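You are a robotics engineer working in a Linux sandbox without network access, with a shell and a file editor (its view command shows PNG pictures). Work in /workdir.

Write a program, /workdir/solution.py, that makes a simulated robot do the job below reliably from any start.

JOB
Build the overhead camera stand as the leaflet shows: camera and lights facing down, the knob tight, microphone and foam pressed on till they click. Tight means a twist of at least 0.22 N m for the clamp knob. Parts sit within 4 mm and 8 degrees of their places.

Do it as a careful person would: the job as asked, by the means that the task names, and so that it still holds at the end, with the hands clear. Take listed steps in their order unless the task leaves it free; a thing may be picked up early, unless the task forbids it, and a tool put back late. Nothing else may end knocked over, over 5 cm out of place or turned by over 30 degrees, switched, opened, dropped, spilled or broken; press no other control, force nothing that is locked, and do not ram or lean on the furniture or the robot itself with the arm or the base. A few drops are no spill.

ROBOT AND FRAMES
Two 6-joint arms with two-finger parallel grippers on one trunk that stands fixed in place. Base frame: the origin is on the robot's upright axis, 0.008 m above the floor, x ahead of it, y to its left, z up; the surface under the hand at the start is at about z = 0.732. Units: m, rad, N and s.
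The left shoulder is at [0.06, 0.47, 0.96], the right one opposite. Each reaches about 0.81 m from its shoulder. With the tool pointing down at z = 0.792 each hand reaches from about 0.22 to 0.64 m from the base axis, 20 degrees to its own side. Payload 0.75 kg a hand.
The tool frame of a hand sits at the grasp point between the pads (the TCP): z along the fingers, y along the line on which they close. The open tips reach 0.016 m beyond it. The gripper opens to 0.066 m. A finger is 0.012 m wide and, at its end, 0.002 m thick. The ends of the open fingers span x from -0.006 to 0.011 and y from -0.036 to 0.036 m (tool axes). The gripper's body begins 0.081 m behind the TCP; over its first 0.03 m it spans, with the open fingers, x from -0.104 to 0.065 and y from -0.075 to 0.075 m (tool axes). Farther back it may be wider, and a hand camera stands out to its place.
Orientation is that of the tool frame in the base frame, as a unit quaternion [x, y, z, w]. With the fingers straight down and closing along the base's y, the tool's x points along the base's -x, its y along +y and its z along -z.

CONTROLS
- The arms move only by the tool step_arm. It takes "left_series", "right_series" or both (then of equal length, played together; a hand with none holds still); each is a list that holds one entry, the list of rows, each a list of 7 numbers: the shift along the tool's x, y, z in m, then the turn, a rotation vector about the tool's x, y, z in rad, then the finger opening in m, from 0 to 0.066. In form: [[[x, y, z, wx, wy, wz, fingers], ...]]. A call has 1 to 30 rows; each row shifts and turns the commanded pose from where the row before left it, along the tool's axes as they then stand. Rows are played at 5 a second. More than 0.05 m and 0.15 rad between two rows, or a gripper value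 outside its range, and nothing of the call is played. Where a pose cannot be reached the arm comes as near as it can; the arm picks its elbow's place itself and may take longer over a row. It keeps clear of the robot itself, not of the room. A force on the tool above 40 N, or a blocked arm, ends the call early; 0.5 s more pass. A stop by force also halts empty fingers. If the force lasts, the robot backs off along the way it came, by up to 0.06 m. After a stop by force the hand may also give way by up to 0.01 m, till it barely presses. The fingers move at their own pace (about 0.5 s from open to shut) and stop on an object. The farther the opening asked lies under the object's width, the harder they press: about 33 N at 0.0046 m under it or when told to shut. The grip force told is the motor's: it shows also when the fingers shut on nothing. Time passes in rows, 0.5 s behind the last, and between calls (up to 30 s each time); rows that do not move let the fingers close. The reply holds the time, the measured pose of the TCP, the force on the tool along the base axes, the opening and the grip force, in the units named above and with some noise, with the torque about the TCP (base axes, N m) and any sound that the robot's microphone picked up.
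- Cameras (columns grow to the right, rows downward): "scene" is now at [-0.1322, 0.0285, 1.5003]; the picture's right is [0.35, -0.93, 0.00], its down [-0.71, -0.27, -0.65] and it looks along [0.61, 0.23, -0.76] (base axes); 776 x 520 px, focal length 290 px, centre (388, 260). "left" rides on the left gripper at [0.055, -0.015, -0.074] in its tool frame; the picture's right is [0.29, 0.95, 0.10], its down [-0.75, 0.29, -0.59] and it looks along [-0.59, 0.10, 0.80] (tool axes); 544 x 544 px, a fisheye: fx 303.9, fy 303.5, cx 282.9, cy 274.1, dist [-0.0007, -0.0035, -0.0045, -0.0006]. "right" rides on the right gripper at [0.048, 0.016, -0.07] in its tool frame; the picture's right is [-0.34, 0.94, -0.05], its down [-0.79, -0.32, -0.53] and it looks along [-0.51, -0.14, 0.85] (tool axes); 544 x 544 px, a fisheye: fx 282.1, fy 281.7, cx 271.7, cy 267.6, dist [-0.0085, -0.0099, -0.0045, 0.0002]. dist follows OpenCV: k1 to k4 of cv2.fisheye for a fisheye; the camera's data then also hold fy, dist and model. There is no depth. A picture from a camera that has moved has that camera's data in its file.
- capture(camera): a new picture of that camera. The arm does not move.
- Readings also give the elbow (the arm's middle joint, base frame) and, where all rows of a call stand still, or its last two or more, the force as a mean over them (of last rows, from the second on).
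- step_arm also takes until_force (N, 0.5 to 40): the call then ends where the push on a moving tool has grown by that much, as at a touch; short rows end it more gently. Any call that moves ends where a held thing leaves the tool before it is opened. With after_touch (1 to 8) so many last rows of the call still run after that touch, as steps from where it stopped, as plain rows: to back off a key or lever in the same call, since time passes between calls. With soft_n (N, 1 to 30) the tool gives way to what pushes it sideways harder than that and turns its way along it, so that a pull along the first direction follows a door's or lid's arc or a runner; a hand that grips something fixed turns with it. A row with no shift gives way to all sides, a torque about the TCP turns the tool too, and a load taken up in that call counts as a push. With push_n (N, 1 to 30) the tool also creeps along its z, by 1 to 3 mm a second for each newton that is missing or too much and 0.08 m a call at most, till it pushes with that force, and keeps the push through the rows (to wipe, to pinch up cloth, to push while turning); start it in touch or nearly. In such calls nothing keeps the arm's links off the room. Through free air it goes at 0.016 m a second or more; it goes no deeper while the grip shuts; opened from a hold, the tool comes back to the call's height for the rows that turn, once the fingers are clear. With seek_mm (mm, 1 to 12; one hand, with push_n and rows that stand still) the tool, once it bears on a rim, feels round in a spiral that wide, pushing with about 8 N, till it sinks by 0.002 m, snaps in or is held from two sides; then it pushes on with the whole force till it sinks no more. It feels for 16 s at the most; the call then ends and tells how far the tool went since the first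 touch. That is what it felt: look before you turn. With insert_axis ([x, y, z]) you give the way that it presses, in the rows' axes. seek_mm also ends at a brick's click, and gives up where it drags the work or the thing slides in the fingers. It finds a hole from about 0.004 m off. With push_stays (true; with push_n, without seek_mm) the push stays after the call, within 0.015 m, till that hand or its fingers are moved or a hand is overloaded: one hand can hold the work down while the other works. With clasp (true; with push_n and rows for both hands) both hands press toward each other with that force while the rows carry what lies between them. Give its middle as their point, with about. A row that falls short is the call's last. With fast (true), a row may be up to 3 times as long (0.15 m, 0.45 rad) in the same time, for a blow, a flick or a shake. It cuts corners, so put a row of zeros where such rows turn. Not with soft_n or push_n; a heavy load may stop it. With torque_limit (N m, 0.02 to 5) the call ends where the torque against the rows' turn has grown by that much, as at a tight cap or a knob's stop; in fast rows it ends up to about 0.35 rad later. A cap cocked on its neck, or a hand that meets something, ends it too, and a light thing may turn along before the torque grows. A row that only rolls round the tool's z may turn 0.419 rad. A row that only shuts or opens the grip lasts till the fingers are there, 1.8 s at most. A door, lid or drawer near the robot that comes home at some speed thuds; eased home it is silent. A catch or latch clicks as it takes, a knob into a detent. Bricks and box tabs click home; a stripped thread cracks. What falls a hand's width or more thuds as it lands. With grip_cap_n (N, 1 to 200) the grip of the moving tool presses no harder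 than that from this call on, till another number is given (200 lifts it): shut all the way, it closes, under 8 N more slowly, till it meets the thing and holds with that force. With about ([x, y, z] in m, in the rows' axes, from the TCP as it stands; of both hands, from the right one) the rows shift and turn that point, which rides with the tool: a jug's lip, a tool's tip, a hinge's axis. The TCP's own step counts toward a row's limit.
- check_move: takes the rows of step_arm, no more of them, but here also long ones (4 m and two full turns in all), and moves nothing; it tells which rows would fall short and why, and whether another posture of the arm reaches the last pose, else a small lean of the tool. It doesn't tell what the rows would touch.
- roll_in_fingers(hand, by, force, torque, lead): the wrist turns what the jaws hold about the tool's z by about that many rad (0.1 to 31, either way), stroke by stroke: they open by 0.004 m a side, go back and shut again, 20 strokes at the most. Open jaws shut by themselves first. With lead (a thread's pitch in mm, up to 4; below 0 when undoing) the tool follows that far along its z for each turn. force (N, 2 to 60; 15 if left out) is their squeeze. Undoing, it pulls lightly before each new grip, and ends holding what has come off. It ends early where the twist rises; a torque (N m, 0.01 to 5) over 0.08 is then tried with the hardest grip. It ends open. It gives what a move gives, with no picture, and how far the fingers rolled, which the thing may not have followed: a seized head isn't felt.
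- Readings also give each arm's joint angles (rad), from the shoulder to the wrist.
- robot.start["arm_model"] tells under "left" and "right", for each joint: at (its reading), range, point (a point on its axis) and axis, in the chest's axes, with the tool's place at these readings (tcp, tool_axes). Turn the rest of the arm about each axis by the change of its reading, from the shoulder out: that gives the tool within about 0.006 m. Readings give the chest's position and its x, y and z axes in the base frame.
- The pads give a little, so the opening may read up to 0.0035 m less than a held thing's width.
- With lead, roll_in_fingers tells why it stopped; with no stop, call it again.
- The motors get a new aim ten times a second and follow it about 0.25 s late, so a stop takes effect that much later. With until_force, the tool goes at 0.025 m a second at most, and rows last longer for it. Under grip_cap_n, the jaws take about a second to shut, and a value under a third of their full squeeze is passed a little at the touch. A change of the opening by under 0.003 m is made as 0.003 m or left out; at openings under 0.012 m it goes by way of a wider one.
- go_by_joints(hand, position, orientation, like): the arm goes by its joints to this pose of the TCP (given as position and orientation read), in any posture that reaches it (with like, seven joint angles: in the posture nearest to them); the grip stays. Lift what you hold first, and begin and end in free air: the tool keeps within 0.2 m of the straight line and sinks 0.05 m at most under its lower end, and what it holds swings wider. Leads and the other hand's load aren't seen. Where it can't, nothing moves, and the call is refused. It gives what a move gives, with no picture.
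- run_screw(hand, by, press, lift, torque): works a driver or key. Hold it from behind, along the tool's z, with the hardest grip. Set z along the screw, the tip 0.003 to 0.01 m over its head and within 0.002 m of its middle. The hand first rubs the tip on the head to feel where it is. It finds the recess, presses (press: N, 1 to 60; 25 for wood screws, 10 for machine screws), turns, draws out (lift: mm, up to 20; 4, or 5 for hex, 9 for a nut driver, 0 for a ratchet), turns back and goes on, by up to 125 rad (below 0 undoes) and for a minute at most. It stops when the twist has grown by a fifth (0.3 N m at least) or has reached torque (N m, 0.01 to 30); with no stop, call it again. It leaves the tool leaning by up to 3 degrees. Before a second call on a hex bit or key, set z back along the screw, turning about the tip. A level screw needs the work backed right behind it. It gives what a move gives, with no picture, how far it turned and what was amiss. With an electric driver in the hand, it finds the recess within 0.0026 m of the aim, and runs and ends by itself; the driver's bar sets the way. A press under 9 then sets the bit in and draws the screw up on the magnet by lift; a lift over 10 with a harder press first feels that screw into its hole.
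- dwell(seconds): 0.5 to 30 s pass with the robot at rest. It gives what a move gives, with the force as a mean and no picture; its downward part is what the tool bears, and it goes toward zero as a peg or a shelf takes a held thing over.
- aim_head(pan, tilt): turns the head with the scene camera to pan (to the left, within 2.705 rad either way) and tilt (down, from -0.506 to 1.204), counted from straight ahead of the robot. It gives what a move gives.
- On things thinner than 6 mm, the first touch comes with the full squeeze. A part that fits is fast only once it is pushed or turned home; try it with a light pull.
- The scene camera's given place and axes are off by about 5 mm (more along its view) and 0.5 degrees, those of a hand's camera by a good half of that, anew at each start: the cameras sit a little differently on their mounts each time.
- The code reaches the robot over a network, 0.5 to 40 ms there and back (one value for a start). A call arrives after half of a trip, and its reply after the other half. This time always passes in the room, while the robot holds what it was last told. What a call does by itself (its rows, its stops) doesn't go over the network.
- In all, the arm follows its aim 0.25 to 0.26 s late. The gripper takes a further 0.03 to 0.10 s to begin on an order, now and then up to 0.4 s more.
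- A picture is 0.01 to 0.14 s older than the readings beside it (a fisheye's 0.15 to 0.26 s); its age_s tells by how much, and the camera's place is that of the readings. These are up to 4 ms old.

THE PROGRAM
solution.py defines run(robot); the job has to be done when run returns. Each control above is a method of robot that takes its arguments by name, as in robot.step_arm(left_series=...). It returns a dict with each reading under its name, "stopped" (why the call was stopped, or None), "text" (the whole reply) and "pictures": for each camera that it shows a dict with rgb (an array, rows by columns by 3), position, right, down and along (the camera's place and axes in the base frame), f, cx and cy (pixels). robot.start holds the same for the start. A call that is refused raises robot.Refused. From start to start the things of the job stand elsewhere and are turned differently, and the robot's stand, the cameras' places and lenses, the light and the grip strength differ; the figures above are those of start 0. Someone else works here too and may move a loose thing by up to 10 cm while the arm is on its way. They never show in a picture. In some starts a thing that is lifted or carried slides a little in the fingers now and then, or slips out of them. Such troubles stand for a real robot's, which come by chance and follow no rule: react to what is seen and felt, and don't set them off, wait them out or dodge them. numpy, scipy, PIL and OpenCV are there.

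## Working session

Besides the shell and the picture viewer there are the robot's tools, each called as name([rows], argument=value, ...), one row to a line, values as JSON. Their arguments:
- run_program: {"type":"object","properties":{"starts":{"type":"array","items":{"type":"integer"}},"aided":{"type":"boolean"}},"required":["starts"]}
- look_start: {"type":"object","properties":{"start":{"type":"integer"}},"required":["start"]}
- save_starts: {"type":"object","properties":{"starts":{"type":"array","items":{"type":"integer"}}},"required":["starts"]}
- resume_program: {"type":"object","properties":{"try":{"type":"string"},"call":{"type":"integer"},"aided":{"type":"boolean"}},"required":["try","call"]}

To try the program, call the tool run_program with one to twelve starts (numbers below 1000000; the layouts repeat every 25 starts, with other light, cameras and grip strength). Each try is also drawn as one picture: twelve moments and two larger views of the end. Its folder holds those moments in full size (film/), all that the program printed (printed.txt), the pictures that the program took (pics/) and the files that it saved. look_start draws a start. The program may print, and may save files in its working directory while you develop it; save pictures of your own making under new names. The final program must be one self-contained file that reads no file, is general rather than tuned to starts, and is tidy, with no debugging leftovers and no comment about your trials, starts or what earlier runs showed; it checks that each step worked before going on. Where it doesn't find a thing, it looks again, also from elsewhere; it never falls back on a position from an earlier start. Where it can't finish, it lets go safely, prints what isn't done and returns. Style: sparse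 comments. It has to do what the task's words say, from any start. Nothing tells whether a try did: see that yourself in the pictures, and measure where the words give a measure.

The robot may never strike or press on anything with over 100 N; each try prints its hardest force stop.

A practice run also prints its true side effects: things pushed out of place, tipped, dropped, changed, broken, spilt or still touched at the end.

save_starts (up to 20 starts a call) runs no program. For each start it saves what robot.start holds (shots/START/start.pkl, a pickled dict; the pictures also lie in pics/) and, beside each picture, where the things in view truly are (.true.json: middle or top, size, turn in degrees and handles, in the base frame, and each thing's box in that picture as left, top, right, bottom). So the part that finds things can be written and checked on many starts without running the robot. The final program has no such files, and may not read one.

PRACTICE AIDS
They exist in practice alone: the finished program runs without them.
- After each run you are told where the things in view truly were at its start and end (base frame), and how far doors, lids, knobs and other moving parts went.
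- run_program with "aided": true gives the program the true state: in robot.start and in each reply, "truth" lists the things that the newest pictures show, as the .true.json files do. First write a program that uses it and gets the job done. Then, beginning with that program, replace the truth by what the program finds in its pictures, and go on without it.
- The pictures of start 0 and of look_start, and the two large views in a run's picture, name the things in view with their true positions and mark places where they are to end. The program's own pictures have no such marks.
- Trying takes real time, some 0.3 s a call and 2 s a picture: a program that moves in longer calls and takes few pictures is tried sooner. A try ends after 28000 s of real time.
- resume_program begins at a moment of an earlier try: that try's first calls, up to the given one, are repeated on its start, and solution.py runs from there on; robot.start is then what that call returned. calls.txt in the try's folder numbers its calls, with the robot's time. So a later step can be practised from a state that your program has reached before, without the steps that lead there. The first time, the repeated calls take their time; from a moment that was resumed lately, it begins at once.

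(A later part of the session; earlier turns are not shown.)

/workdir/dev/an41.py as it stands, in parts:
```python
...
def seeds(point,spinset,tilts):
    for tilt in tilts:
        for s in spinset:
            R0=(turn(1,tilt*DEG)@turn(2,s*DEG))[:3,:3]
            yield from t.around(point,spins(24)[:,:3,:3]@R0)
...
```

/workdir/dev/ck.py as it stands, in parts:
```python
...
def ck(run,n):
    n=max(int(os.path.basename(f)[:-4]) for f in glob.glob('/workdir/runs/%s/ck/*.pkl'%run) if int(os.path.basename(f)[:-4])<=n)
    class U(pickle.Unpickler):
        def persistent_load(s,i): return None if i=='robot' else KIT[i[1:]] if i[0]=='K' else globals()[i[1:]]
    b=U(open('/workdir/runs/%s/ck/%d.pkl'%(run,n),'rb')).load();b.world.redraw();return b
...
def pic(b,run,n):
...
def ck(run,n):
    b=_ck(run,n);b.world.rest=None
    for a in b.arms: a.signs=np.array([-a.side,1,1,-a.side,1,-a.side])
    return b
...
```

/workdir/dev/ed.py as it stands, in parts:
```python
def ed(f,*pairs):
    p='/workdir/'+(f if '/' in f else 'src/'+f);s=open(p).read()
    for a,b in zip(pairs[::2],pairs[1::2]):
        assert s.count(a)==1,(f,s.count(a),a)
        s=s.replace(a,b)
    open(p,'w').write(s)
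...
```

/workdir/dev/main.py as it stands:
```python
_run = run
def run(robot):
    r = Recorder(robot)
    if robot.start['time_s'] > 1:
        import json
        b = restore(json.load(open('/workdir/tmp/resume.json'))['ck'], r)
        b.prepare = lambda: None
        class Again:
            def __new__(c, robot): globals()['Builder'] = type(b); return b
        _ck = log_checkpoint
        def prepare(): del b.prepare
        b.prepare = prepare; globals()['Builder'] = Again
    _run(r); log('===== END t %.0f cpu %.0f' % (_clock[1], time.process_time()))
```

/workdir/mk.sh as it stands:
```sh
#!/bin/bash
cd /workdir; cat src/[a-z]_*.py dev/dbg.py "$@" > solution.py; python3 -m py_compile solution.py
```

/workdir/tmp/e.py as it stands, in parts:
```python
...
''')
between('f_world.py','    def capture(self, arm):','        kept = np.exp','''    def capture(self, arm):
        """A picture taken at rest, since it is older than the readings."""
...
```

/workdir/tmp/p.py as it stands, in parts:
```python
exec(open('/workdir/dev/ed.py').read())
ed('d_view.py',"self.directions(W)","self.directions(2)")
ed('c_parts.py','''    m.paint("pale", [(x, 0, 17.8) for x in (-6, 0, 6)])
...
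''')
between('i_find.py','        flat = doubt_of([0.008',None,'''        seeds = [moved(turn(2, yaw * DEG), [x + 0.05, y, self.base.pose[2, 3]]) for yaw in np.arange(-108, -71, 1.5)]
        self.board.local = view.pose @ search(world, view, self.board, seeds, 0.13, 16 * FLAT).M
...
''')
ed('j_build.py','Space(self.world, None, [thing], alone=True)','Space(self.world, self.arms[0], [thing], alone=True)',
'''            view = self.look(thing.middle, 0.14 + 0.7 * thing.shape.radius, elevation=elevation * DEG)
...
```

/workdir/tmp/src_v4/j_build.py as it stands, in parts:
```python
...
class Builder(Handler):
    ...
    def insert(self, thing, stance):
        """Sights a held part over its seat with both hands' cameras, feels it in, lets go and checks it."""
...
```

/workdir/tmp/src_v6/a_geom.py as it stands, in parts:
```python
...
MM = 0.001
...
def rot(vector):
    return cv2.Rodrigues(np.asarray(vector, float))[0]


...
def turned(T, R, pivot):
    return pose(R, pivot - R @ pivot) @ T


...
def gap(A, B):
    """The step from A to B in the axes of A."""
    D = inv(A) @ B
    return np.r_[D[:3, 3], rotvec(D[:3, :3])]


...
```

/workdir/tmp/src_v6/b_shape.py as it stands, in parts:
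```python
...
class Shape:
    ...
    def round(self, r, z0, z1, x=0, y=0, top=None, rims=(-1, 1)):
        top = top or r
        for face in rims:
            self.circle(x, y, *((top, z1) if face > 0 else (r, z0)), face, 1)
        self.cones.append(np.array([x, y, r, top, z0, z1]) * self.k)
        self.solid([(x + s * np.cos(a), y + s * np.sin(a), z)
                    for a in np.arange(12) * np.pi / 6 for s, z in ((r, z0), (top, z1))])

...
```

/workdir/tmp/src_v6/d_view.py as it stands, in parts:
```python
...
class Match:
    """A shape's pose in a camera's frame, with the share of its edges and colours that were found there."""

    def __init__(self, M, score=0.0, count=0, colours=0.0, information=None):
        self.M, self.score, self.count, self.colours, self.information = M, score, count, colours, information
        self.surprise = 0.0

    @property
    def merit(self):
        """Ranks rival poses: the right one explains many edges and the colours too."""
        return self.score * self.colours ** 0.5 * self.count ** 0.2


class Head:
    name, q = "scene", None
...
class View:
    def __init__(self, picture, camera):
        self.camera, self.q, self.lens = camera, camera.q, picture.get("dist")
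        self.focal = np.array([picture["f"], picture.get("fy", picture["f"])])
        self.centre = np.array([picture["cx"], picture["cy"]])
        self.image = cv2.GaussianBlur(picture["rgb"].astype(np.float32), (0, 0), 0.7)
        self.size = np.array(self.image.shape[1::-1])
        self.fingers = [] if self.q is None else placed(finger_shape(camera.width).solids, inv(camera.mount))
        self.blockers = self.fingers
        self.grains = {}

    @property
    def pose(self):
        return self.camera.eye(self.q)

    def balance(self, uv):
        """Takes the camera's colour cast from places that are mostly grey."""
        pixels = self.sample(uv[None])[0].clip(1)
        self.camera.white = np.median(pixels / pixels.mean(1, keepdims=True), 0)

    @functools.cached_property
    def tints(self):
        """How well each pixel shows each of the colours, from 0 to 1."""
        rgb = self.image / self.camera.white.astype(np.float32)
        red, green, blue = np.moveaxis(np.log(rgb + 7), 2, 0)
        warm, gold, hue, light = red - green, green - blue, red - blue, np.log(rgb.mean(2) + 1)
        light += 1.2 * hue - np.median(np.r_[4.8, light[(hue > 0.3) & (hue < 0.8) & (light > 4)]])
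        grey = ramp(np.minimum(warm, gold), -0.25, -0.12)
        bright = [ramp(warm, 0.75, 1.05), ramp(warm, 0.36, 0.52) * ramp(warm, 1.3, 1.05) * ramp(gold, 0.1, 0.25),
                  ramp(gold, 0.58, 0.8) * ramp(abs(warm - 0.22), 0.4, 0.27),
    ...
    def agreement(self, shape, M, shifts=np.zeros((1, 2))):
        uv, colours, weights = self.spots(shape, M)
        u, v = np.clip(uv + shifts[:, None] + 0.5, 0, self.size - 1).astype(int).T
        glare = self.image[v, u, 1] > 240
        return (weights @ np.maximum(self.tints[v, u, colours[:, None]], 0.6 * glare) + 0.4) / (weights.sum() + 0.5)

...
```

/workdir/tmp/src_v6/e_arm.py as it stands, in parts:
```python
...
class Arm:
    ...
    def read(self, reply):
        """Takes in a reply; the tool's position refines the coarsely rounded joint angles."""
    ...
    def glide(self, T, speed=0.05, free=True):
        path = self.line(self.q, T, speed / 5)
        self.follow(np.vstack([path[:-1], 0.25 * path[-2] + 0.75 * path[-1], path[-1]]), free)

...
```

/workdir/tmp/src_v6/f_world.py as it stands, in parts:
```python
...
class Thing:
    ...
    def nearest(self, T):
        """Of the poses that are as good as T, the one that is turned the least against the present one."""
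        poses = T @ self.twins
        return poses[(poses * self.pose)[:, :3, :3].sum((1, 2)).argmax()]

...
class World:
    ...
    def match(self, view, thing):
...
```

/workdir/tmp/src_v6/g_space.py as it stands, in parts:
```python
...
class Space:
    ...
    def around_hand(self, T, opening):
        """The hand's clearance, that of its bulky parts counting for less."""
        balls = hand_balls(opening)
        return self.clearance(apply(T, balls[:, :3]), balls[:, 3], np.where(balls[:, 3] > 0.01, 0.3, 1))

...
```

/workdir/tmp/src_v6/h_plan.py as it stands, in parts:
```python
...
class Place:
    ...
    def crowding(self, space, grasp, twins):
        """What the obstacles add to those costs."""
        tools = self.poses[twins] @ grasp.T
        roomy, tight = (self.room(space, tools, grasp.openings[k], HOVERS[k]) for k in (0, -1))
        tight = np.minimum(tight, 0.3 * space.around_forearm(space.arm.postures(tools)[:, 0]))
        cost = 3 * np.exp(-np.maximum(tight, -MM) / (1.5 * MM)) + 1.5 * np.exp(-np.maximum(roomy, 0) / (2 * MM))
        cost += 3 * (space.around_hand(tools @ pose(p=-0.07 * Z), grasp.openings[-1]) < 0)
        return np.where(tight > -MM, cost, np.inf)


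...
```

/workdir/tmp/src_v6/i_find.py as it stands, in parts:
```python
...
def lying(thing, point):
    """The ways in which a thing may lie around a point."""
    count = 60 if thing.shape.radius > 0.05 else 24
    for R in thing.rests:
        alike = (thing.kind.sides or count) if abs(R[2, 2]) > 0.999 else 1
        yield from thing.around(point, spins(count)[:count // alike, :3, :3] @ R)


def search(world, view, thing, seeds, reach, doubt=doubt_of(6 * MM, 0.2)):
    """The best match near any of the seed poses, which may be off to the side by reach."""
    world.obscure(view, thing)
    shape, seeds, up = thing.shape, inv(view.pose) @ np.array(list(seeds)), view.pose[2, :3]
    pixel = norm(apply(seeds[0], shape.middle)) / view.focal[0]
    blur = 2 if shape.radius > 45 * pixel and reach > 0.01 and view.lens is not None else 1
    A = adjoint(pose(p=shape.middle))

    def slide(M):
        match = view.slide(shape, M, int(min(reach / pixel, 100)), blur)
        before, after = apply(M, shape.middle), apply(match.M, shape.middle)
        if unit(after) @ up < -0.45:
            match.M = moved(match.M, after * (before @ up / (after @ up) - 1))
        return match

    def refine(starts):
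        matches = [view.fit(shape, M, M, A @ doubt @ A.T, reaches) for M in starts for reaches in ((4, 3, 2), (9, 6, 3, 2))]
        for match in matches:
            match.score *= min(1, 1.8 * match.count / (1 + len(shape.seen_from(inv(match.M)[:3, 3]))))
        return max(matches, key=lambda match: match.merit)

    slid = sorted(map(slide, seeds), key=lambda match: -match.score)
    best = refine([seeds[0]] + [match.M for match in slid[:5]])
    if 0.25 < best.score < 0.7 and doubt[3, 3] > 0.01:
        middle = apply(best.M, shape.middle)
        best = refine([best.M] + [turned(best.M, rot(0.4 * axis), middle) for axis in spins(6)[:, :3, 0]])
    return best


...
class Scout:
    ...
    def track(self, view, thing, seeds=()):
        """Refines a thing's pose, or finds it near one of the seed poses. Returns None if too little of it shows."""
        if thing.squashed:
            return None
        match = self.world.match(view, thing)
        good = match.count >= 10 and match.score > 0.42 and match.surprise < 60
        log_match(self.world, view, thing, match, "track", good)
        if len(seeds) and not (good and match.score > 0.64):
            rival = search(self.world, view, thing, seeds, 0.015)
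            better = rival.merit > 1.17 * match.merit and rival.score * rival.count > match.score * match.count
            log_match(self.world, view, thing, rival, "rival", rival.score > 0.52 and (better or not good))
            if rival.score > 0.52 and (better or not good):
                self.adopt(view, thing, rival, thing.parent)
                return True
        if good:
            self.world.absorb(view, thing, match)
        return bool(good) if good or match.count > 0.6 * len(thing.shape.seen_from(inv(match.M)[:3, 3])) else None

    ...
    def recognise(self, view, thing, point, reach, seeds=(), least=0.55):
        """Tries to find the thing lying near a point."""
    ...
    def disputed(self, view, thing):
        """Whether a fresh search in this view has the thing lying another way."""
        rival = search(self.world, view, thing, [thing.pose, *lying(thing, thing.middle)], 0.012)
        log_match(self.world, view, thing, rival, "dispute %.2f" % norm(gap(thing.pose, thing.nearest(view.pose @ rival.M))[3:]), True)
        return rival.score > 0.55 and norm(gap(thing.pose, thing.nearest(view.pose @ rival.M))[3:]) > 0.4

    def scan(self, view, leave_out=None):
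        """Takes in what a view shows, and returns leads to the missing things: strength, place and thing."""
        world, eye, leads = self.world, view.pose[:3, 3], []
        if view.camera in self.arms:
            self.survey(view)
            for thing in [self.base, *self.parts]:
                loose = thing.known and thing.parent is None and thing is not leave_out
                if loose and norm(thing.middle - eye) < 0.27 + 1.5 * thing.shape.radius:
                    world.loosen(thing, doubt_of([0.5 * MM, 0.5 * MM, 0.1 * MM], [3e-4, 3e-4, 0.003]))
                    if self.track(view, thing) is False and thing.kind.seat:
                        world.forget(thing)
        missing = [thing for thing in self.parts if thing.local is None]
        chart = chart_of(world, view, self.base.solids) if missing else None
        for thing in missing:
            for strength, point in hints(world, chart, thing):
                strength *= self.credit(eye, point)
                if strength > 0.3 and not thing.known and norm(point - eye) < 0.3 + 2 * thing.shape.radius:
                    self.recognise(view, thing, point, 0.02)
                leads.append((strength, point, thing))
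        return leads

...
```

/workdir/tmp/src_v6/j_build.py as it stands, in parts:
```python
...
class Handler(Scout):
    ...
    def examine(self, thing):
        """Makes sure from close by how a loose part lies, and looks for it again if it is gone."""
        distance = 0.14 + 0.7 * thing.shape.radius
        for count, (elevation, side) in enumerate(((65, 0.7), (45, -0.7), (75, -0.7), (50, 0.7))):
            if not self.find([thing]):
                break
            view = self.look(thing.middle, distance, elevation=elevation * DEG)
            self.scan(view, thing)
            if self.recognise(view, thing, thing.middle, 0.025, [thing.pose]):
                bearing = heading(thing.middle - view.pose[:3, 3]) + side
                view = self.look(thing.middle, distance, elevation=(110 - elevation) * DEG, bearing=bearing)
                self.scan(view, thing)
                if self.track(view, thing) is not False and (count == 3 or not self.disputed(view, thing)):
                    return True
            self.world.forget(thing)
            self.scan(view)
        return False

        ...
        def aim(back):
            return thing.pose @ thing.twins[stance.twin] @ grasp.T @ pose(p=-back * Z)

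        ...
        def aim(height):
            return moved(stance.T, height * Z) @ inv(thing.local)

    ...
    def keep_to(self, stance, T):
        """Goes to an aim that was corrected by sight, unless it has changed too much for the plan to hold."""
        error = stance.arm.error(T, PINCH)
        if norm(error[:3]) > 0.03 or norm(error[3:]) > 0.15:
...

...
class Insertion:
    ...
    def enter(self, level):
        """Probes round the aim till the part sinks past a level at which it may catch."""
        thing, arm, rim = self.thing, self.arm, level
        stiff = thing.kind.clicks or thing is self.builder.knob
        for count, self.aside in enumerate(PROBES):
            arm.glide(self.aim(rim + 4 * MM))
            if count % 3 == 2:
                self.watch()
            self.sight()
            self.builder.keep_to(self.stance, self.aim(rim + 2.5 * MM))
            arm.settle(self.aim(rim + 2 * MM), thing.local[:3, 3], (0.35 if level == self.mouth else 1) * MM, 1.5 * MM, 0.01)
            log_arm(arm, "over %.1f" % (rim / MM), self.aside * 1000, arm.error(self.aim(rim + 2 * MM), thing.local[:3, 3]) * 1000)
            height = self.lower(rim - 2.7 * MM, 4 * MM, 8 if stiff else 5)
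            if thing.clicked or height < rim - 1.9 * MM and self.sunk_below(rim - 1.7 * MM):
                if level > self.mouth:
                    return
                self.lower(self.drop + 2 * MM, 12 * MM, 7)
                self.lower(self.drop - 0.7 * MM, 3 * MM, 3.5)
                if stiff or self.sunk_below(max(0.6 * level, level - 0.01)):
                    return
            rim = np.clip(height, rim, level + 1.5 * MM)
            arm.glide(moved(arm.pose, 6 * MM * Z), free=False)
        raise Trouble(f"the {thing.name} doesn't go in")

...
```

View /workdir/tmp/a.png

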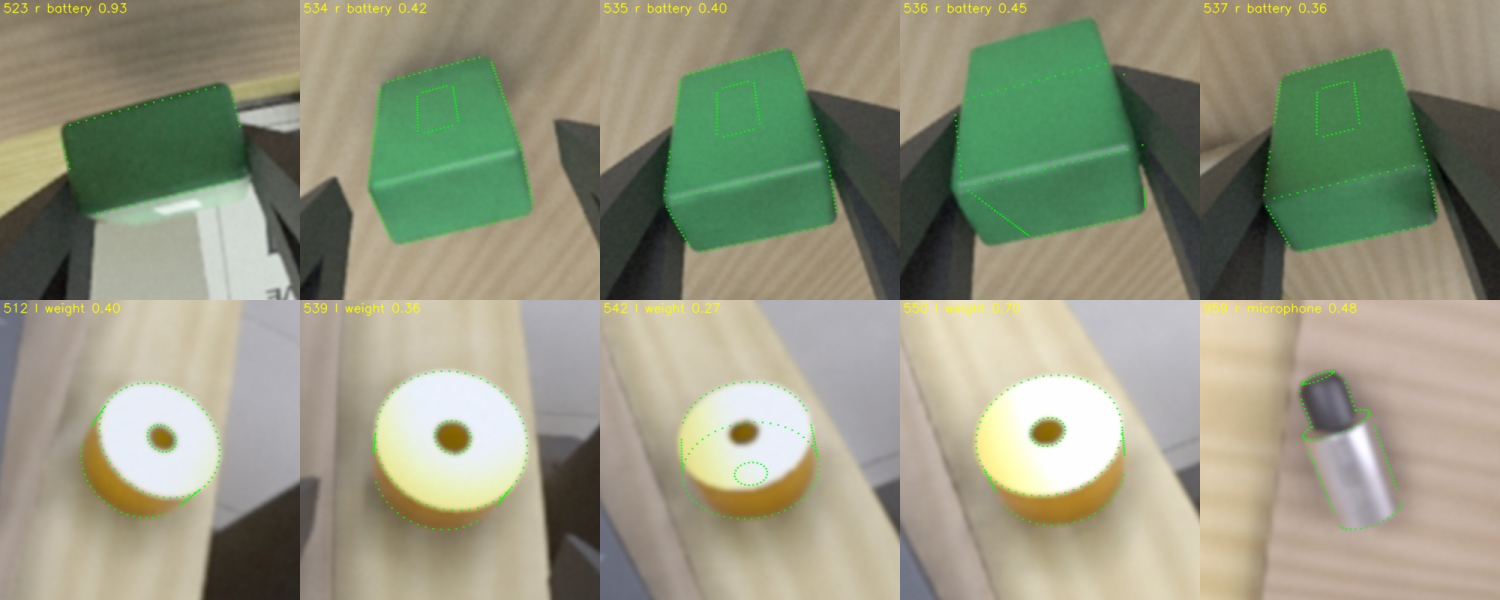

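```bash
cd /workdir && python3 - <<'E'
import sys;sys.path.insert(0,'dev')
from ed import *
ed('d_view.py','''        self.blockers = self.fingers
        self.grains = {}
''','''        self.blockers, self.grains = self.fingers, {}
        self.glare = np.clip(0.97 * np.percentile(self.image[::2, ::2, 1], 99.8), 205, 240)
''','''        glare = self.image[v, u, 1] > 240
''','''        glare = self.image[v, u, 1] > self.glare
''')
ed('f_world.py','''    @functools.cached_property
    def rests(self):''','''    @property
    def lookalikes(self):
        """Wrong poses that have the same outline as the present one."""
        return [turned(self.pose, rot(np.pi * self.pose[:3, 0]), self.middle)] if self.kind.sides == 2 else []

    @functools.cached_property
    def rests(self):''')
ed('i_find.py','''    """The best match near any of the seed poses, which may be off to the side by reach."""''',
'''    """The best match near any of the seed poses, which may be off to the side by reach. The first wins a near tie."""''',
'''        return max(matches, key=lambda match: match.merit)
''','''        return max(matches, key=lambda match: match.merit * (1.06 if match in matches[:2] else 1))
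''','''    best = refine([seeds[0]] + [match.M for match in slid[:5]])
''','''    by_face = {tuple((up @ match.M[:3, :3]).round()): match for match in slid[::-1] if match.score > 0.5 * slid[0].score}
    best = refine([seeds[0]] + [match.M for match in dict.fromkeys([*slid[:5], *by_face.values()])])
''','rival = search(self.world, view, thing, seeds, 0.015)','rival = search(self.world, view, thing, [*seeds, *thing.lookalikes], 0.015)',
'return rival.score > 0.55 and','return rival.score > 0.47 and',
'self.recognise(view, thing, point, 0.02)','self.recognise(view, thing, point, 0.02, least=0.5 if thing.shape.radius > 0.05 else 0.55)')
ed('j_build.py','thing.middle, 0.025, [thing.pose]):','thing.middle, 0.025, [thing.pose], 0.47):',
'arm.glide(self.aim(rim + 4 * MM))','self.builder.keep_to(self.stance, self.aim(rim + 4 * MM))')
ed('h_plan.py','''        cost += 3 * (space.around_hand(tools @ pose(p=-0.07 * Z), grasp.openings[-1]) < 0)
''','''        cost += sum(2 * (space.around_hand(tools @ pose(p=-back * Z), grasp.openings[-1]) < 0) for back in (0.07, 0.1))
''')
E
sed -n '/def enter/,/def carry_out/p' src/j_build.py
cat > dev/an45.py <<'E'
exec(open('/workdir/dev/ck.py').read())
for run,c,name,ns in (('031_start77',308,'boom',(375,379,383,391,419,423,443,447)),('031_start89',870,'weight',(851,897,904,917)),('031_start98',889,'battery',(894,898,906))):
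    b=ck(run,c);t=b.things[name];w=b.world
    for n in ns:
        v=pic(b,run,n);t0=time.time();m=search(w,v,t,[*([t.pose] if name=='battery' else []),*lying(t,t.middle)],.025)
        print(run,n,'%.2f n%d'%(m.score,m.count),np.round(gap(t.pose,t.nearest(v.pose@m.M)),3),v.glare,'%.1fs'%(time.time()-t0))
E
python3 dev/an45.py
```

```text
    def enter(self, level):
        """Probes round the aim till the part sinks past a level at which it may catch."""
        thing, arm, rim = self.thing, self.arm, level
        stiff = thing.kind.clicks or thing is self.builder.knob
        for count, self.aside in enumerate(PROBES):
            self.builder.keep_to(self.stance, self.aim(rim + 4 * MM))
            if count % 3 == 2:
                self.watch()
            self.sight()
            self.builder.keep_to(self.stance, self.aim(rim + 2.5 * MM))
            arm.settle(self.aim(rim + 2 * MM), thing.local[:3, 3], (0.35 if level == self.mouth else 1) * MM, 1.5 * MM, 0.01)
            log_arm(arm, "over %.1f" % (rim / MM), self.aside * 1000, arm.error(self.aim(rim + 2 * MM), thing.local[:3, 3]) * 1000)
            height = self.lower(rim - 2.7 * MM, 4 * MM, 8 if stiff else 5)
            if thing.clicked or height < rim - 1.9 * MM and self.sunk_below(rim - 1.7 * MM):
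                if level > self.mouth:
                    return
                self.lower(self.drop + 2 * MM, 12 * MM, 7)
                self.lower(self.drop - 0.7 * MM, 3 * MM, 3.5)
                if stiff or self.sunk_below(max(0.6 * level, level - 0.01)):
                    return
            rim = np.clip(height, rim, level + 1.5 * MM)
            arm.glide(moved(arm.pose, 6 * MM * Z), free=False)
        raise Trouble(f"the {thing.name} doesn't go in")

    def carry_out(self):
031_start77 375 0.68 n418 [ 0.   -0.   -0.    0.    0.01 -0.  ] 236.85977 0.9s
031_start77 379 0.60 n527 [ 0.   -0.   -0.    0.    0.01 -0.  ] 228.29462 0.9s
031_start77 383 0.53 n495 [ 0.   -0.   -0.    0.    0.03 -0.  ] 224.63435 0.9s
031_start77 391 0.54 n493 [ 0.   -0.   -0.    0.    0.03 -0.  ] 233.53253 0.9s
031_start77 419 0.54 n504 [ 0.   -0.   -0.    0.01  0.02 -0.  ] 229.32648 0.9s
031_start77 423 0.50 n526 [-0.   -0.   -0.    0.    0.02 -0.  ] 239.05428 0.9s
031_start77 443 0.67 n420 [ 0.    0.   -0.    0.01  0.01 -0.  ] 226.32307 0.8s
031_start77 447 0.61 n527 [ 0.   -0.   -0.    0.    0.01 -0.  ] 240.0 0.9s
031_start89 851 0.69 n124 [-0.    0.    0.    0.   -0.    0.04] 224.07602 0.3s
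031_start89 897 0.72 n119 [-0.    0.    0.    0.    0.01  0.04] 229.34096 0.2s
031_start89 904 0.72 n124 [0.   0.   0.   0.01 0.01 0.12] 227.00089 0.3s
031_start89 917 0.70 n124 [-0.    0.    0.   -0.    0.01  0.04] 240.0 0.3s
031_start98 894 0.72 n120 [-0.    0.    0.01  0.01  0.   -0.01] 205.0 0.3s
031_start98 898 0.74 n120 [-0.   -0.    0.02 -0.01 -0.    0.  ] 209.02663 0.3s
031_start98 906 0.80 n126 [-0.    0.    0.02  0.    0.01 -0.  ] 206.01027 0.4s
```

```bash
cd /workdir && ./mk.sh dev/main.py && rm -rf tmp/src_v7 && cp -r src tmp/src_v7
```

```text
(no output)
```

run_program(starts=[100,101,105,106,108,109,110,113,119,120,121,122])

```text
start 100: the program ran to its end; ended at 1659 s after 1138 calls; force stops 0; side effects: none; picture: runs/032_start100/film.png
truly, at the start (base frame, m): stand base middle [0.346, 0.091, 0.772], turned -92.0 degrees; post middle [0.531, 0.059, 0.75], turned -45.0 degrees; lamp yoke middle [0.506, 0.281, 0.756], turned -124.0 degrees; spacer block middle [0.634, 0.102, 0.739], turned -54.0 degrees; boom middle [0.399, -0.083, 0.762], turned -93.0 degrees; washer middle [0.42, 0.318, 0.748], turned -105.0 degrees; counterweight middle [0.424, 0.431, 0.749], turned -122.0 degrees; camera middle [0.561, -0.136, 0.754], turned -13.0 degrees; puck light middle [0.333, 0.382, 0.753], turned -172.0 degrees; puck light middle [0.319, 0.441, 0.753], turned 180.0 degrees; spare battery middle [0.446, -0.198, 0.749], turned -25.0 degrees; clamp knob middle [0.28, 0.228, 0.742], turned 5.0 degrees; microphone middle [0.306, -0.243, 0.749], turned 2.0 degrees; foam windshield middle [0.567, -0.221, 0.752], turned 4.0 degrees; camera stand board middle [0.445, 0.084, 0.74], turned -92.0 degrees; camera stand leaflet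 middle [0.776, 0.007, 0.866], turned -93.0 degrees
truly, at the end (base frame, m): stand base middle [0.346, 0.091, 0.772], turned -92.0 degrees; post middle [0.405, 0.089, 0.86], turned -92.0 degrees; lamp yoke middle [0.363, 0.09, 0.908], turned -92.0 degrees; spacer block middle [0.403, 0.088, 0.926], turned -92.0 degrees; boom middle [0.376, 0.089, 0.948], turned -92.0 degrees; washer middle [0.402, 0.088, 0.956], turned -174.0 degrees; counterweight middle [0.457, 0.086, 0.951], turned 174.0 degrees; camera middle [0.306, 0.092, 0.947], turned -92.0 degrees; puck light middle [0.328, 0.012, 0.907], turned 126.0 degrees; puck light middle [0.333, 0.168, 0.908], turned -62.0 degrees; spare battery middle [0.405, 0.029, 0.762], turned -92.0 degrees; clamp knob middle [0.402, 0.088, 0.967], turned -61.0 degrees; microphone middle [0.355, 0.09, 0.959], turned -66.0 degrees; foam windshield middle [0.355, 0.09, 0.978], turned -58.0 degrees
The stand is built.

start 101: the program ran to its end; ended at 2357 s after 1563 calls; force stops 0; side effects: none; picture: runs/032_start101/film.png
truly, at the start (base frame, m): stand base middle [0.455, 0.027, 0.789], turned 146.0 degrees; post middle [0.625, 0.028, 0.766], turned -36.0 degrees; lamp yoke middle [0.645, 0.285, 0.774], turned 71.0 degrees; spacer block middle [0.603, 0.391, 0.764], turned -67.0 degrees; boom middle [0.494, -0.14, 0.779], turned -89.0 degrees; washer middle [0.55, 0.261, 0.765], turned 79.0 degrees; counterweight middle [0.39, 0.239, 0.758], turned 79.0 degrees; camera middle [0.342, -0.145, 0.763], turned -68.0 degrees; puck light middle [0.528, 0.197, 0.77], turned 54.0 degrees; puck light middle [0.489, 0.257, 0.77], turned 109.0 degrees; spare battery middle [0.356, -0.26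, 0.764], turned -50.0 degrees; clamp knob middle [0.369, 0.18, 0.759], turned -30.0 degrees; microphone middle [0.628, -0.346, 0.765], turned 105.0 degrees; foam windshield middle [0.552, -0.414, 0.761], turned 165.0 degrees; camera stand board middle [0.554, 0.035, 0.757], turned -98.0 degrees
truly, at the end (base frame, m): stand base middle [0.454, 0.027, 0.789], turned 146.0 degrees; post middle [0.419, -0.021, 0.873], turned -124.0 degrees; lamp yoke middle [0.44, 0.012, 0.92], turned 146.0 degrees; spacer block middle [0.418, -0.021, 0.936], turned -125.0 degrees; boom middle [0.432, 0.0, 0.958], turned 145.0 degrees; washer middle [0.416, -0.021, 0.965], turned -37.0 degrees; counterweight middle [0.387, -0.063, 0.958], turned 23.0 degrees; camera middle [0.471, 0.057, 0.96], turned 145.0 degrees; puck light middle [0.52, -0.005, 0.923], turned 66.0 degrees; puck light middle [0.395, 0.08, 0.919], turned 135.0 degrees; spare battery middle [0.373, 0.012, 0.777], turned 146.0 degrees; clamp knob middle [0.417, -0.021, 0.976], turned 21.0 degrees; microphone middle [0.443, 0.016, 0.969], turned 150.0 degrees; foam windshield middle [0.442, 0.016, 0.988], turned -161.0 degrees
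The stand is built.

start 105: the program ran to its end; ended at 2252 s after 1600 calls; force stops 0; side effects: none; picture: runs/032_start105/film.png
truly, at the start (base frame, m): stand base middle [0.49, 0.02, 0.782], turned -95.0 degrees; post middle [0.639, 0.001, 0.76], turned 76.0 degrees; lamp yoke middle [0.638, 0.307, 0.766], turned -38.0 degrees; spacer block middle [0.376, 0.183, 0.749], turned -9.0 degrees; boom middle [0.476, -0.124, 0.769], turned 70.0 degrees; washer middle [0.527, 0.236, 0.758], turned 102.0 degrees; counterweight middle [0.504, 0.154, 0.759], turned -2.0 degrees; camera middle [0.586, -0.228, 0.764], turned 120.0 degrees; puck light middle [0.363, 0.091, 0.756], turned -23.0 degrees; puck light middle [0.391, 0.341, 0.756], turned 149.0 degrees; spare battery middle [0.345, -0.233, 0.755], turned 5.0 degrees; clamp knob middle [0.455, 0.227, 0.76], turned 50.0 degrees; microphone middle [0.528, -0.351, 0.758], turned -140.0 degrees; foam windshield middle [0.477, -0.259, 0.762], turned -39.0 degrees; camera stand board middle [0.54, 0.016, 0.751], turned -95.0 degrees
truly, at the end (base frame, m): stand base middle [0.49, 0.021, 0.782], turned -95.0 degrees; post middle [0.546, 0.016, 0.864], turned 85.0 degrees; lamp yoke middle [0.508, 0.02, 0.91], turned -96.0 degrees; spacer block middle [0.546, 0.016, 0.927], turned 84.0 degrees; boom middle [0.521, 0.019, 0.948], turned -96.0 degrees; washer middle [0.546, 0.016, 0.955], turned -163.0 degrees; counterweight middle [0.597, 0.01, 0.949], turned 62.0 degrees; camera middle [0.454, 0.026, 0.948], turned -96.0 degrees; puck light middle [0.485, 0.096, 0.91], turned -92.0 degrees; puck light middle [0.469, -0.05, 0.911], turned 93.0 degrees; spare battery middle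 [0.542, -0.041, 0.771], turned -95.0 degrees; clamp knob middle [0.546, 0.016, 0.966], turned 155.0 degrees; microphone middle [0.502, 0.021, 0.958], turned -93.0 degrees; foam windshield middle [0.502, 0.021, 0.977], turned -102.0 degrees
The stand is built.

start 106: the program crashed; ended at 4449 s after 2700 calls; force stops 0; side effects: stand lamp0 on the floor; stand lamp1 on the floor; picture: runs/032_start106/film.png
truly, at the start (base frame, m): stand base middle [0.503, 0.039, 0.785], turned -86.0 degrees; post middle [0.647, 0.061, 0.762], turned -65.0 degrees; lamp yoke middle [0.612, 0.367, 0.768], turned 117.0 degrees; spacer block middle [0.466, 0.193, 0.76], turned 120.0 degrees; boom middle [0.483, -0.141, 0.773], turned -80.0 degrees; washer middle [0.507, 0.266, 0.761], turned -114.0 degrees; counterweight middle [0.368, 0.171, 0.754], turned -80.0 degrees; camera middle [0.507, -0.291, 0.767], turned -176.0 degrees; puck light middle [0.424, 0.409, 0.766], turned 18.0 degrees; puck light middle [0.41, 0.361, 0.766], turned -111.0 degrees; spare battery middle [0.695, -0.128, 0.761], turned 61.0 degrees; clamp knob middle [0.602, 0.161, 0.762], turned -30.0 degrees; microphone middle [0.558, -0.347, 0.754], turned -45.0 degrees; foam windshield middle [0.627, -0.17, 0.765], turned -139.0 degrees; camera stand board middle [0.544, 0.048, 0.753], turned -89.0 degrees
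truly, at the end (base frame, m): stand base middle [0.538, 0.034, 0.785], turned -66.0 degrees; post middle [0.591, 0.058, 0.869], turned -156.0 degrees; lamp yoke middle [0.554, 0.042, 0.915], turned -66.0 degrees; boom middle [0.567, 0.047, 0.954], turned -67.0 degrees; counterweight middle [0.637, 0.078, 0.956], turned 18.0 degrees; camera middle [0.504, 0.02, 0.954], turned -67.0 degrees; spare battery middle [0.616, 0.004, 0.775], turned 114.0 degrees; clamp knob middle [0.59, 0.057, 0.972], turned -138.0 degrees; microphone middle [0.549, 0.039, 0.965], turned -171.0 degrees; foam windshield middle [0.548, 0.039, 0.984], turned -157.0 degrees; camera stand leaflet middle [0.836, 0.14, 0.879], turned -85.0 degrees; camera stand board middle [0.545, 0.049, 0.753], turned -89.0 degrees
Traceback (most recent call last):
  File "solution.py", line 2366, in run
    _run(r); log('===== END t %.0f cpu %.0f' % (_clock[1], time.process_time()))
    ~~~~^^^
  File "solution.py", line 2279, in run
    builder.build()
    ~~~~~~~~~~~~~^^
  File "solution.py", line 2256, in build
    self.mount(thing)
    ~~~~~~~~~~^^^^^^^
  File "solution.py", line 2149, in mount
    self.locate(thing)
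    ~~~~~~~~~~~^^^^^^^
  File "solution.py", line 2099, in locate
    if self.examine(thing):
       ~~~~~~~~~~~~^^^^^^^
  File "solution.py", line 1819, in examine
    if not self.find([thing]):
           ~~~~~~~~~^^^^^^^^^
  File "solution.py", line 1678, in find
    view = self.look(visited[-1], 0.23, elevation=65 * DEG)
  File "solution.py", line 1578, in look
    self.position(arm, point, distance, **how)
    ~~~~~~~~~~~~~^^^^^^^^^^^^^^^^^^^^^^^^^^^^^
  File "solution.py", line 1570, in position
    self.go(arm, q)
    ~~~~~~~^^^^^^^^
  File "solution.py", line 1556, in go
    arm.travel(space.route(q), 0.8 if arm.held else 1)
    ~~~~~~~~~~^^^^^^^^^^^^^^^^^^^^^^^^^^^^^^^^^^^^^^^^
  File "solution.py", line 860, in travel
    self.resync()
    ~~~~~~~~~~~^^
  File "solution.py", line 834, in resync
    self.read(self.robot.go_by_joints(hand=self.name, position=T[:3, 3].tolist(), like=like.tolist(),
              ~~~~~~~~~~~~~~~~~~~~~~~^^^^^^^^^^^^^^^^^^^^^^^^^^^^^^^^^^^^^^^^^^^^^^^^^^^^^^^^^^^^^^^^
  File "solution.py", line 2330, in call
    if _clock[0] > 2700: log('CAP'); raise SystemError('call cap')
                                     ^^^^^^^^^^^^^^^^^^^^^^^^^^^^^
SystemError: call cap

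start 108: the program ran to its end; ended at 2126 s after 1348 calls; force stops 0; side effects: none; picture: runs/032_start108/film.png
truly, at the start (base frame, m): stand base middle [0.426, 0.14, 0.772], turned -88.0 degrees; post middle [0.591, 0.125, 0.748], turned -52.0 degrees; lamp yoke middle [0.561, 0.33, 0.755], turned 168.0 degrees; spacer block middle [0.303, 0.08, 0.737], turned -154.0 degrees; boom middle [0.466, -0.058, 0.761], turned -88.0 degrees; washer middle [0.439, 0.354, 0.747], turned -94.0 degrees; counterweight middle [0.305, 0.32, 0.744], turned -71.0 degrees; camera middle [0.501, -0.21, 0.753], turned 180.0 degrees; puck light middle [0.345, 0.386, 0.752], turned 130.0 degrees; puck light middle [0.282, 0.463, 0.75], turned -92.0 degrees; spare battery middle [0.555, -0.256, 0.747], turned 57.0 degrees; clamp knob middle [0.423, 0.484, 0.748], turned -72.0 degrees; microphone middle [0.402, -0.106, 0.747], turned 13.0 degrees; foam windshield middle [0.34, -0.212, 0.751], turned -44.0 degrees; camera stand board middle [0.483, 0.121, 0.739], turned -88.0 degrees
truly, at the end (base frame, m): stand base middle [0.426, 0.14, 0.772], turned -88.0 degrees; post middle [0.487, 0.142, 0.861], turned -88.0 degrees; lamp yoke middle [0.445, 0.14, 0.909], turned -88.0 degrees; spacer block middle [0.486, 0.141, 0.927], turned -88.0 degrees; boom middle [0.46, 0.141, 0.95], turned -88.0 degrees; washer middle [0.486, 0.141, 0.958], turned 114.0 degrees; counterweight middle [0.541, 0.143, 0.952], turned 98.0 degrees; camera middle [0.388, 0.139, 0.95], turned -88.0 degrees; puck light middle [0.416, 0.059, 0.91], turned -108.0 degrees; puck light middle [0.409, 0.217, 0.91], turned 53.0 degrees; spare battery middle [0.49, 0.081, 0.76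], turned 93.0 degrees; clamp knob middle [0.486, 0.141, 0.969], turned -100.0 degrees; microphone middle [0.439, 0.14, 0.961], turned -94.0 degrees; foam windshield middle [0.438, 0.14, 0.981], turned -56.0 degrees
The stand is built.

start 109: the program ran to its end; ended at 2541 s after 1610 calls; force stops 0; side effects: none; picture: runs/032_start109/film.png
truly, at the start (base frame, m): stand base middle [0.469, 0.001, 0.788], turned -96.0 degrees; post middle [0.614, -0.022, 0.766], turned -69.0 degrees; lamp yoke middle [0.615, 0.206, 0.773], turned -88.0 degrees; spacer block middle [0.437, 0.207, 0.763], turned 87.0 degrees; boom middle [0.568, -0.178, 0.777], turned 87.0 degrees; washer middle [0.512, 0.22, 0.764], turned 81.0 degrees; counterweight middle [0.375, 0.274, 0.757], turned -19.0 degrees; camera middle [0.423, -0.193, 0.771], turned -49.0 degrees; puck light middle [0.423, 0.418, 0.762], turned -9.0 degrees; puck light middle [0.376, 0.211, 0.762], turned 174.0 degrees; spare battery middle [0.445, -0.303, 0.765], turned -167.0 degrees; clamp knob middle [0.477, 0.389, 0.758], turned 59.0 degrees; microphone middle [0.346, -0.048, 0.757], turned -19.0 degrees; foam windshield middle [0.574, -0.368, 0.768], turned -174.0 degrees; painting t-shirt middle [0.532, -0.765, 0.774], its own corners (two of the hem, then the upper outer ends) [[0.549, -0.774, 0.75], [0.52, -0.713, 0.75], [0.502, -0.675, 0.754], [0.59, -0.844, 0.749]], the middle of its top edge [0.542, -0.65, 0.75], 24% lying open
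truly, at the end (base frame, m): stand base middle [0.469, 0.001, 0.788], turned -96.0 degrees; post middle [0.526, -0.005, 0.872], turned -96.0 degrees; lamp yoke middle [0.487, -0.001, 0.918], turned -96.0 degrees; spacer block middle [0.526, -0.005, 0.936], turned 173.0 degrees; boom middle [0.501, -0.002, 0.957], turned -97.0 degrees; washer middle [0.526, -0.006, 0.964], turned 180.0 degrees; counterweight middle [0.578, -0.011, 0.958], turned 177.0 degrees; camera middle [0.432, 0.006, 0.957], turned -97.0 degrees; puck light middle [0.423, 0.418, 0.762], turned -9.0 degrees; puck light middle [0.448, -0.07, 0.926], turned 53.0 degrees; spare battery middle [0.522, -0.062, 0.778], turned 85.0 degrees; clamp knob middle [0.526, -0.005, 0.975], turned 146.0 degrees; microphone middle [0.346, -0.048, 0.757], turned -19.0 degrees; foam windshield middle [0.574, -0.368, 0.768], turned -174.0 degrees
Stopped: the first light isn't mounted: it can't be found.
Not done: first light, second light, microphone, foam.

start 110: the program ran to its end; ended at 1933 s after 1294 calls; force stops 0; side effects: none; picture: runs/032_start110/film.png
truly, at the start (base frame, m): stand base middle [0.432, -0.025, 0.781], turned -175.0 degrees; post middle [0.592, -0.025, 0.759], turned -39.0 degrees; lamp yoke middle [0.658, 0.291, 0.763], turned -178.0 degrees; spacer block middle [0.476, 0.293, 0.756], turned -101.0 degrees; boom middle [0.484, -0.269, 0.768], turned 139.0 degrees; washer middle [0.477, 0.194, 0.757], turned -58.0 degrees; counterweight middle [0.405, 0.281, 0.758], turned 119.0 degrees; camera middle [0.408, -0.39, 0.763], turned 42.0 degrees; puck light middle [0.312, 0.141, 0.755], turned -123.0 degrees; puck light middle [0.331, 0.36,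 0.755], turned -3.0 degrees; spare battery middle [0.623, -0.289, 0.758], turned 58.0 degrees; clamp knob middle [0.631, 0.079, 0.759], turned -120.0 degrees; microphone middle [0.401, -0.242, 0.758], turned -174.0 degrees; foam windshield middle [0.63, -0.182, 0.761], turned -73.0 degrees; camera stand board middle [0.504, -0.03, 0.75], turned -92.0 degrees
truly, at the end (base frame, m): stand base middle [0.432, -0.024, 0.781], turned -175.0 degrees; post middle [0.438, -0.082, 0.866], turned -85.0 degrees; lamp yoke middle [0.435, -0.043, 0.913], turned -175.0 degrees; spacer block middle [0.438, -0.082, 0.93], turned -85.0 degrees; boom middle [0.436, -0.056, 0.951], turned -175.0 degrees; washer middle [0.438, -0.082, 0.959], turned 28.0 degrees; counterweight middle [0.443, -0.134, 0.953], turned -19.0 degrees; camera middle [0.43, 0.013, 0.951], turned -175.0 degrees; puck light middle [0.507, -0.005, 0.913], turned -142.0 degrees; puck light middle [0.357, -0.018, 0.913], turned -131.0 degrees; spare battery middle [0.38, -0.088, 0.77], turned -175.0 degrees; clamp knob middle [0.438, -0.081, 0.97], turned 167.0 degrees; microphone middle [0.434, -0.036, 0.962], turned -163.0 degrees; foam windshield middle [0.434, -0.036, 0.981], turned -104.0 degrees
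The stand is built.

start 113: the program ran to its end; ended at 2032 s after 1442 calls; force stops 0; side effects: none; picture: runs/032_start113/film.png
truly, at the start (base frame, m): stand base middle [0.373, -0.02, 0.773], turned -97.0 degrees; post middle [0.553, -0.032, 0.75], turned 41.0 degrees; lamp yoke middle [0.652, 0.304, 0.752], turned 97.0 degrees; spacer block middle [0.37, 0.237, 0.747], turned 161.0 degrees; boom middle [0.416, -0.168, 0.762], turned -84.0 degrees; washer middle [0.448, 0.228, 0.748], turned -113.0 degrees; counterweight middle [0.307, 0.13, 0.746], turned -102.0 degrees; camera middle [0.445, -0.318, 0.754], turned -160.0 degrees; puck light middle [0.415, 0.432, 0.751], turned -33.0 degrees; puck light middle [0.586, 0.144, 0.754], turned -93.0 degrees; spare battery middle [0.544, -0.279, 0.749], turned -134.0 degrees; clamp knob middle [0.5, 0.022, 0.75], turned -28.0 degrees; microphone middle [0.396, -0.237, 0.749], turned 21.0 degrees; foam windshield middle [0.324, -0.353, 0.752], turned 132.0 degrees; camera stand board middle [0.46, -0.004, 0.74], turned -96.0 degrees
truly, at the end (base frame, m): stand base middle [0.374, -0.02, 0.773], turned -97.0 degrees; post middle [0.434, -0.027, 0.862], turned 83.0 degrees; lamp yoke middle [0.393, -0.022, 0.911], turned -97.0 degrees; spacer block middle [0.433, -0.028, 0.929], turned -97.0 degrees; boom middle [0.407, -0.024, 0.951], turned -98.0 degrees; washer middle [0.433, -0.028, 0.959], turned 175.0 degrees; counterweight middle [0.488, -0.035, 0.953], turned -31.0 degrees; camera middle [0.336, -0.014, 0.951], turned -98.0 degrees; puck light middle [0.37, 0.06, 0.912], turned -77.0 degrees; puck light middle [0.349, -0.097, 0.911], turned -130.0 degrees;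 spare battery middle [0.427, -0.088, 0.763], turned -97.0 degrees; clamp knob middle [0.433, -0.027, 0.97], turned -24.0 degrees; microphone middle [0.386, -0.021, 0.963], turned -111.0 degrees; foam windshield middle [0.386, -0.021, 0.983], turned 49.0 degrees
The stand is built.

start 119: the program ran to its end; ended at 2994 s after 1927 calls; force stops 0; side effects: stand lamp0 on the floor; picture: runs/032_start119/film.png
truly, at the start (base frame, m): stand base middle [0.473, -0.016, 0.777], turned -98.0 degrees; post middle [0.61, -0.03, 0.754], turned 45.0 degrees; lamp yoke middle [0.624, 0.297, 0.76], turned 102.0 degrees; spacer block middle [0.344, -0.074, 0.743], turned -129.0 degrees; boom middle [0.477, -0.164, 0.766], turned 79.0 degrees; washer middle [0.495, 0.225, 0.752], turned -79.0 degrees; counterweight middle [0.38, 0.141, 0.753], turned 82.0 degrees; camera middle [0.476, -0.257, 0.758], turned 50.0 degrees; puck light middle [0.525, 0.177, 0.758], turned 16.0 degrees; puck light middle [0.383, 0.407, 0.75], turned -179.0 degrees; spare battery middle [0.665, -0.293, 0.752], turned 41.0 degrees; clamp knob middle [0.525, 0.333, 0.754], turned -93.0 degrees; microphone middle [0.608, -0.383, 0.753], turned 101.0 degrees; foam windshield middle [0.502, -0.375, 0.756], turned 40.0 degrees; camera stand board middle [0.521, 0.001, 0.745], turned -92.0 degrees
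truly, at the end (base frame, m): stand base middle [0.473, -0.016, 0.777], turned -98.0 degrees; post middle [0.531, -0.024, 0.862], turned -8.0 degrees; lamp yoke middle [0.492, -0.018, 0.909], turned -98.0 degrees; spacer block middle [0.531, -0.024, 0.926], turned -98.0 degrees; boom middle [0.505, -0.02, 0.948], turned -99.0 degrees; washer middle [0.531, -0.024, 0.955], turned -171.0 degrees; counterweight middle [0.583, -0.031, 0.949], turned 44.0 degrees; camera middle [0.436, -0.008, 0.948], turned -99.0 degrees; puck light middle [0.383, 0.407, 0.75], turned -179.0 degrees; spare battery middle [0.525, -0.082, 0.766], turned 82.0 degrees; clamp knob middle [0.531, -0.023, 0.966], turned -155.0 degrees; microphone middle [0.608, -0.382, 0.753], turned 101.0 degrees; foam windshield middle [0.502, -0.375, 0.756], turned 40.0 degrees
Stopped: the first light isn't mounted: it can't be found.
Not done: first light, second light, microphone, foam.

start 120: the program ran to its end; ended at 3277 s after 2022 calls; force stops 0; side effects: none; picture: runs/032_start120/film.png
truly, at the start (base frame, m): stand base middle [0.487, -0.027, 0.779], turned -94.0 degrees; post middle [0.632, -0.047, 0.756], turned 59.0 degrees; lamp yoke middle [0.651, 0.213, 0.764], turned 88.0 degrees; spacer block middle [0.522, 0.333, 0.753], turned 85.0 degrees; boom middle [0.45, -0.218, 0.766], turned 103.0 degrees; washer middle [0.533, 0.196, 0.754], turned -95.0 degrees; counterweight middle [0.461, 0.343, 0.755], turned -9.0 degrees; camera middle [0.531, -0.39, 0.76], turned 136.0 degrees; puck light middle [0.474, 0.14, 0.76], turned 74.0 degrees; puck light middle [0.449, 0.187, 0.76], turned 156.0 degrees; spare battery middle [0.351, -0.366, 0.755],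 turned 82.0 degrees; clamp knob middle [0.553, 0.269, 0.756], turned -45.0 degrees; microphone middle [0.444, -0.32, 0.755], turned -124.0 degrees; foam windshield middle [0.648, -0.19, 0.758], turned -167.0 degrees; camera stand board middle [0.53, -0.038, 0.746], turned -98.0 degrees
truly, at the end (base frame, m): stand base middle [0.487, -0.027, 0.779], turned -94.0 degrees; post middle [0.547, -0.031, 0.868], turned 176.0 degrees; lamp yoke middle [0.506, -0.027, 0.916], turned -94.0 degrees; spacer block middle [0.547, -0.03, 0.934], turned 176.0 degrees; boom middle [0.52, -0.028, 0.957], turned -95.0 degrees; washer middle [0.547, -0.031, 0.964], turned -43.0 degrees; counterweight middle [0.602, -0.035, 0.958], turned -25.0 degrees; camera middle [0.448, -0.023, 0.957], turned -95.0 degrees; puck light middle [0.467, -0.104, 0.917], turned -75.0 degrees; puck light middle [0.479, 0.053, 0.917], turned 92.0 degrees; spare battery middle [0.545, -0.091, 0.769], turned 86.0 degrees; clamp knob middle [0.547, -0.03, 0.975], turned 153.0 degrees; microphone middle [0.5, -0.027, 0.968], turned 178.0 degrees; foam windshield middle [0.499, -0.026, 0.988], turned -170.0 degrees
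The stand is built.

start 121: the program ran to its end; ended at 2264 s after 1432 calls; force stops 0; side effects: stand lamp1 on the floor; picture: runs/032_start121/film.png
truly, at the start (base frame, m): stand base middle [0.384, 0.086, 0.779], turned -89.0 degrees; post middle [0.532, 0.063, 0.756], turned -43.0 degrees; lamp yoke middle [0.566, 0.39, 0.757], turned -146.0 degrees; spacer block middle [0.574, 0.182, 0.753], turned -55.0 degrees; boom middle [0.446, -0.091, 0.768], turned -86.0 degrees; washer middle [0.4, 0.295, 0.754], turned -90.0 degrees; counterweight middle [0.275, 0.127, 0.751], turned -114.0 degrees; camera middle [0.593, -0.099, 0.76], turned 151.0 degrees; puck light middle [0.365, 0.462, 0.756], turned -21.0 degrees; puck light middle [0.309, 0.238, 0.759], turned -145.0 degrees; spare battery middle [0.313, -0.174, 0.755], turned 19.0 degrees; clamp knob middle [0.301, 0.457, 0.748], turned -146.0 degrees; microphone middle [0.557, -0.281, 0.755], turned -178.0 degrees; foam windshield middle [0.625, 0.041, 0.75], turned -98.0 degrees; camera stand board middle [0.451, 0.07, 0.746], turned -86.0 degrees
truly, at the end (base frame, m): stand base middle [0.384, 0.086, 0.779], turned -89.0 degrees; post middle [0.443, 0.087, 0.865], turned -89.0 degrees; lamp yoke middle [0.403, 0.086, 0.912], turned -89.0 degrees; spacer block middle [0.443, 0.086, 0.929], turned -90.0 degrees; boom middle [0.417, 0.086, 0.951], turned -90.0 degrees; washer middle [0.442, 0.085, 0.958], turned 113.0 degrees; counterweight middle [0.496, 0.087, 0.953], turned -82.0 degrees; camera middle [0.346, 0.085, 0.951], turned -89.0 degrees; puck light middle [0.372, 0.008, 0.912], turned 170.0 degrees; puck light middle [0.183, 0.323, 0.017], turned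 -94.0 degrees; spare battery middle [0.445, 0.027, 0.768], turned -88.0 degrees; clamp knob middle [0.442, 0.086, 0.969], turned 29.0 degrees; microphone middle [0.557, -0.282, 0.755], turned -94.0 degrees; foam windshield middle [0.625, 0.041, 0.75], turned -98.0 degrees
Stopped: the second light isn't mounted: it can't be found.
Not done: second light, microphone, foam.

start 122: the program ran to its end; ended at 2107 s after 1347 calls; force stops 0; side effects: none; picture: runs/032_start122/film.png
truly, at the start (base frame, m): stand base middle [0.456, 0.103, 0.791], turned -1.0 degrees; post middle [0.585, 0.06, 0.767], turned -56.0 degrees; lamp yoke middle [0.606, 0.414, 0.774], turned 101.0 degrees; spacer block middle [0.344, 0.257, 0.761], turned -10.0 degrees; boom middle [0.488, -0.099, 0.78], turned -92.0 degrees; washer middle [0.48, 0.302, 0.766], turned 78.0 degrees; counterweight middle [0.491, 0.431, 0.766], turned 22.0 degrees; camera middle [0.324, -0.16, 0.767], turned 13.0 degrees; puck light middle [0.346, 0.329, 0.767], turned 93.0 degrees; puck light middle [0.335, 0.389, 0.763], turned -22.0 degrees; spare battery middle [0.434, -0.279, 0.766], turned -125.0 degrees; clamp knob middle [0.436, 0.347, 0.767], turned 115.0 degrees; microphone middle [0.615, -0.297, 0.766], turned -175.0 degrees; foam windshield middle [0.636, -0.138, 0.77], turned -91.0 degrees; painting t-shirt middle [0.56, -0.702, 0.776], its own corners (two of the hem, then the upper outer ends) [[0.578, -0.711, 0.751], [0.545, -0.651, 0.751], [0.525, -0.614, 0.755], [0.624, -0.777, 0.751]], the middle of its top edge [0.563, -0.587, 0.751], 24% lying open
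truly, at the end (base frame, m): stand base middle [0.457, 0.102, 0.791], turned -1.0 degrees; post middle [0.458, 0.162, 0.877], turned -91.0 degrees; lamp yoke middle [0.457, 0.121, 0.925], turned -2.0 degrees; spacer block middle [0.459, 0.161, 0.943], turned 88.0 degrees; boom middle [0.458, 0.135, 0.965], turned -2.0 degrees; washer middle [0.459, 0.161, 0.972], turned 110.0 degrees; counterweight middle [0.461, 0.214, 0.966], turned -25.0 degrees; camera middle [0.455, 0.064, 0.964], turned -2.0 degrees; puck light middle [0.533, 0.086, 0.925], turned -167.0 degrees; puck light middle [0.379, 0.09, 0.926], turned -39.0 degrees; spare battery middle [0.518, 0.161, 0.78], turned -1.0 degrees; clamp knob middle [0.458, 0.161, 0.983], turned -104.0 degrees; microphone middle [0.457, 0.115, 0.976], turned -99.0 degrees; foam windshield middle [0.457, 0.114, 0.995], turned -109.0 degrees
The stand is built.
```

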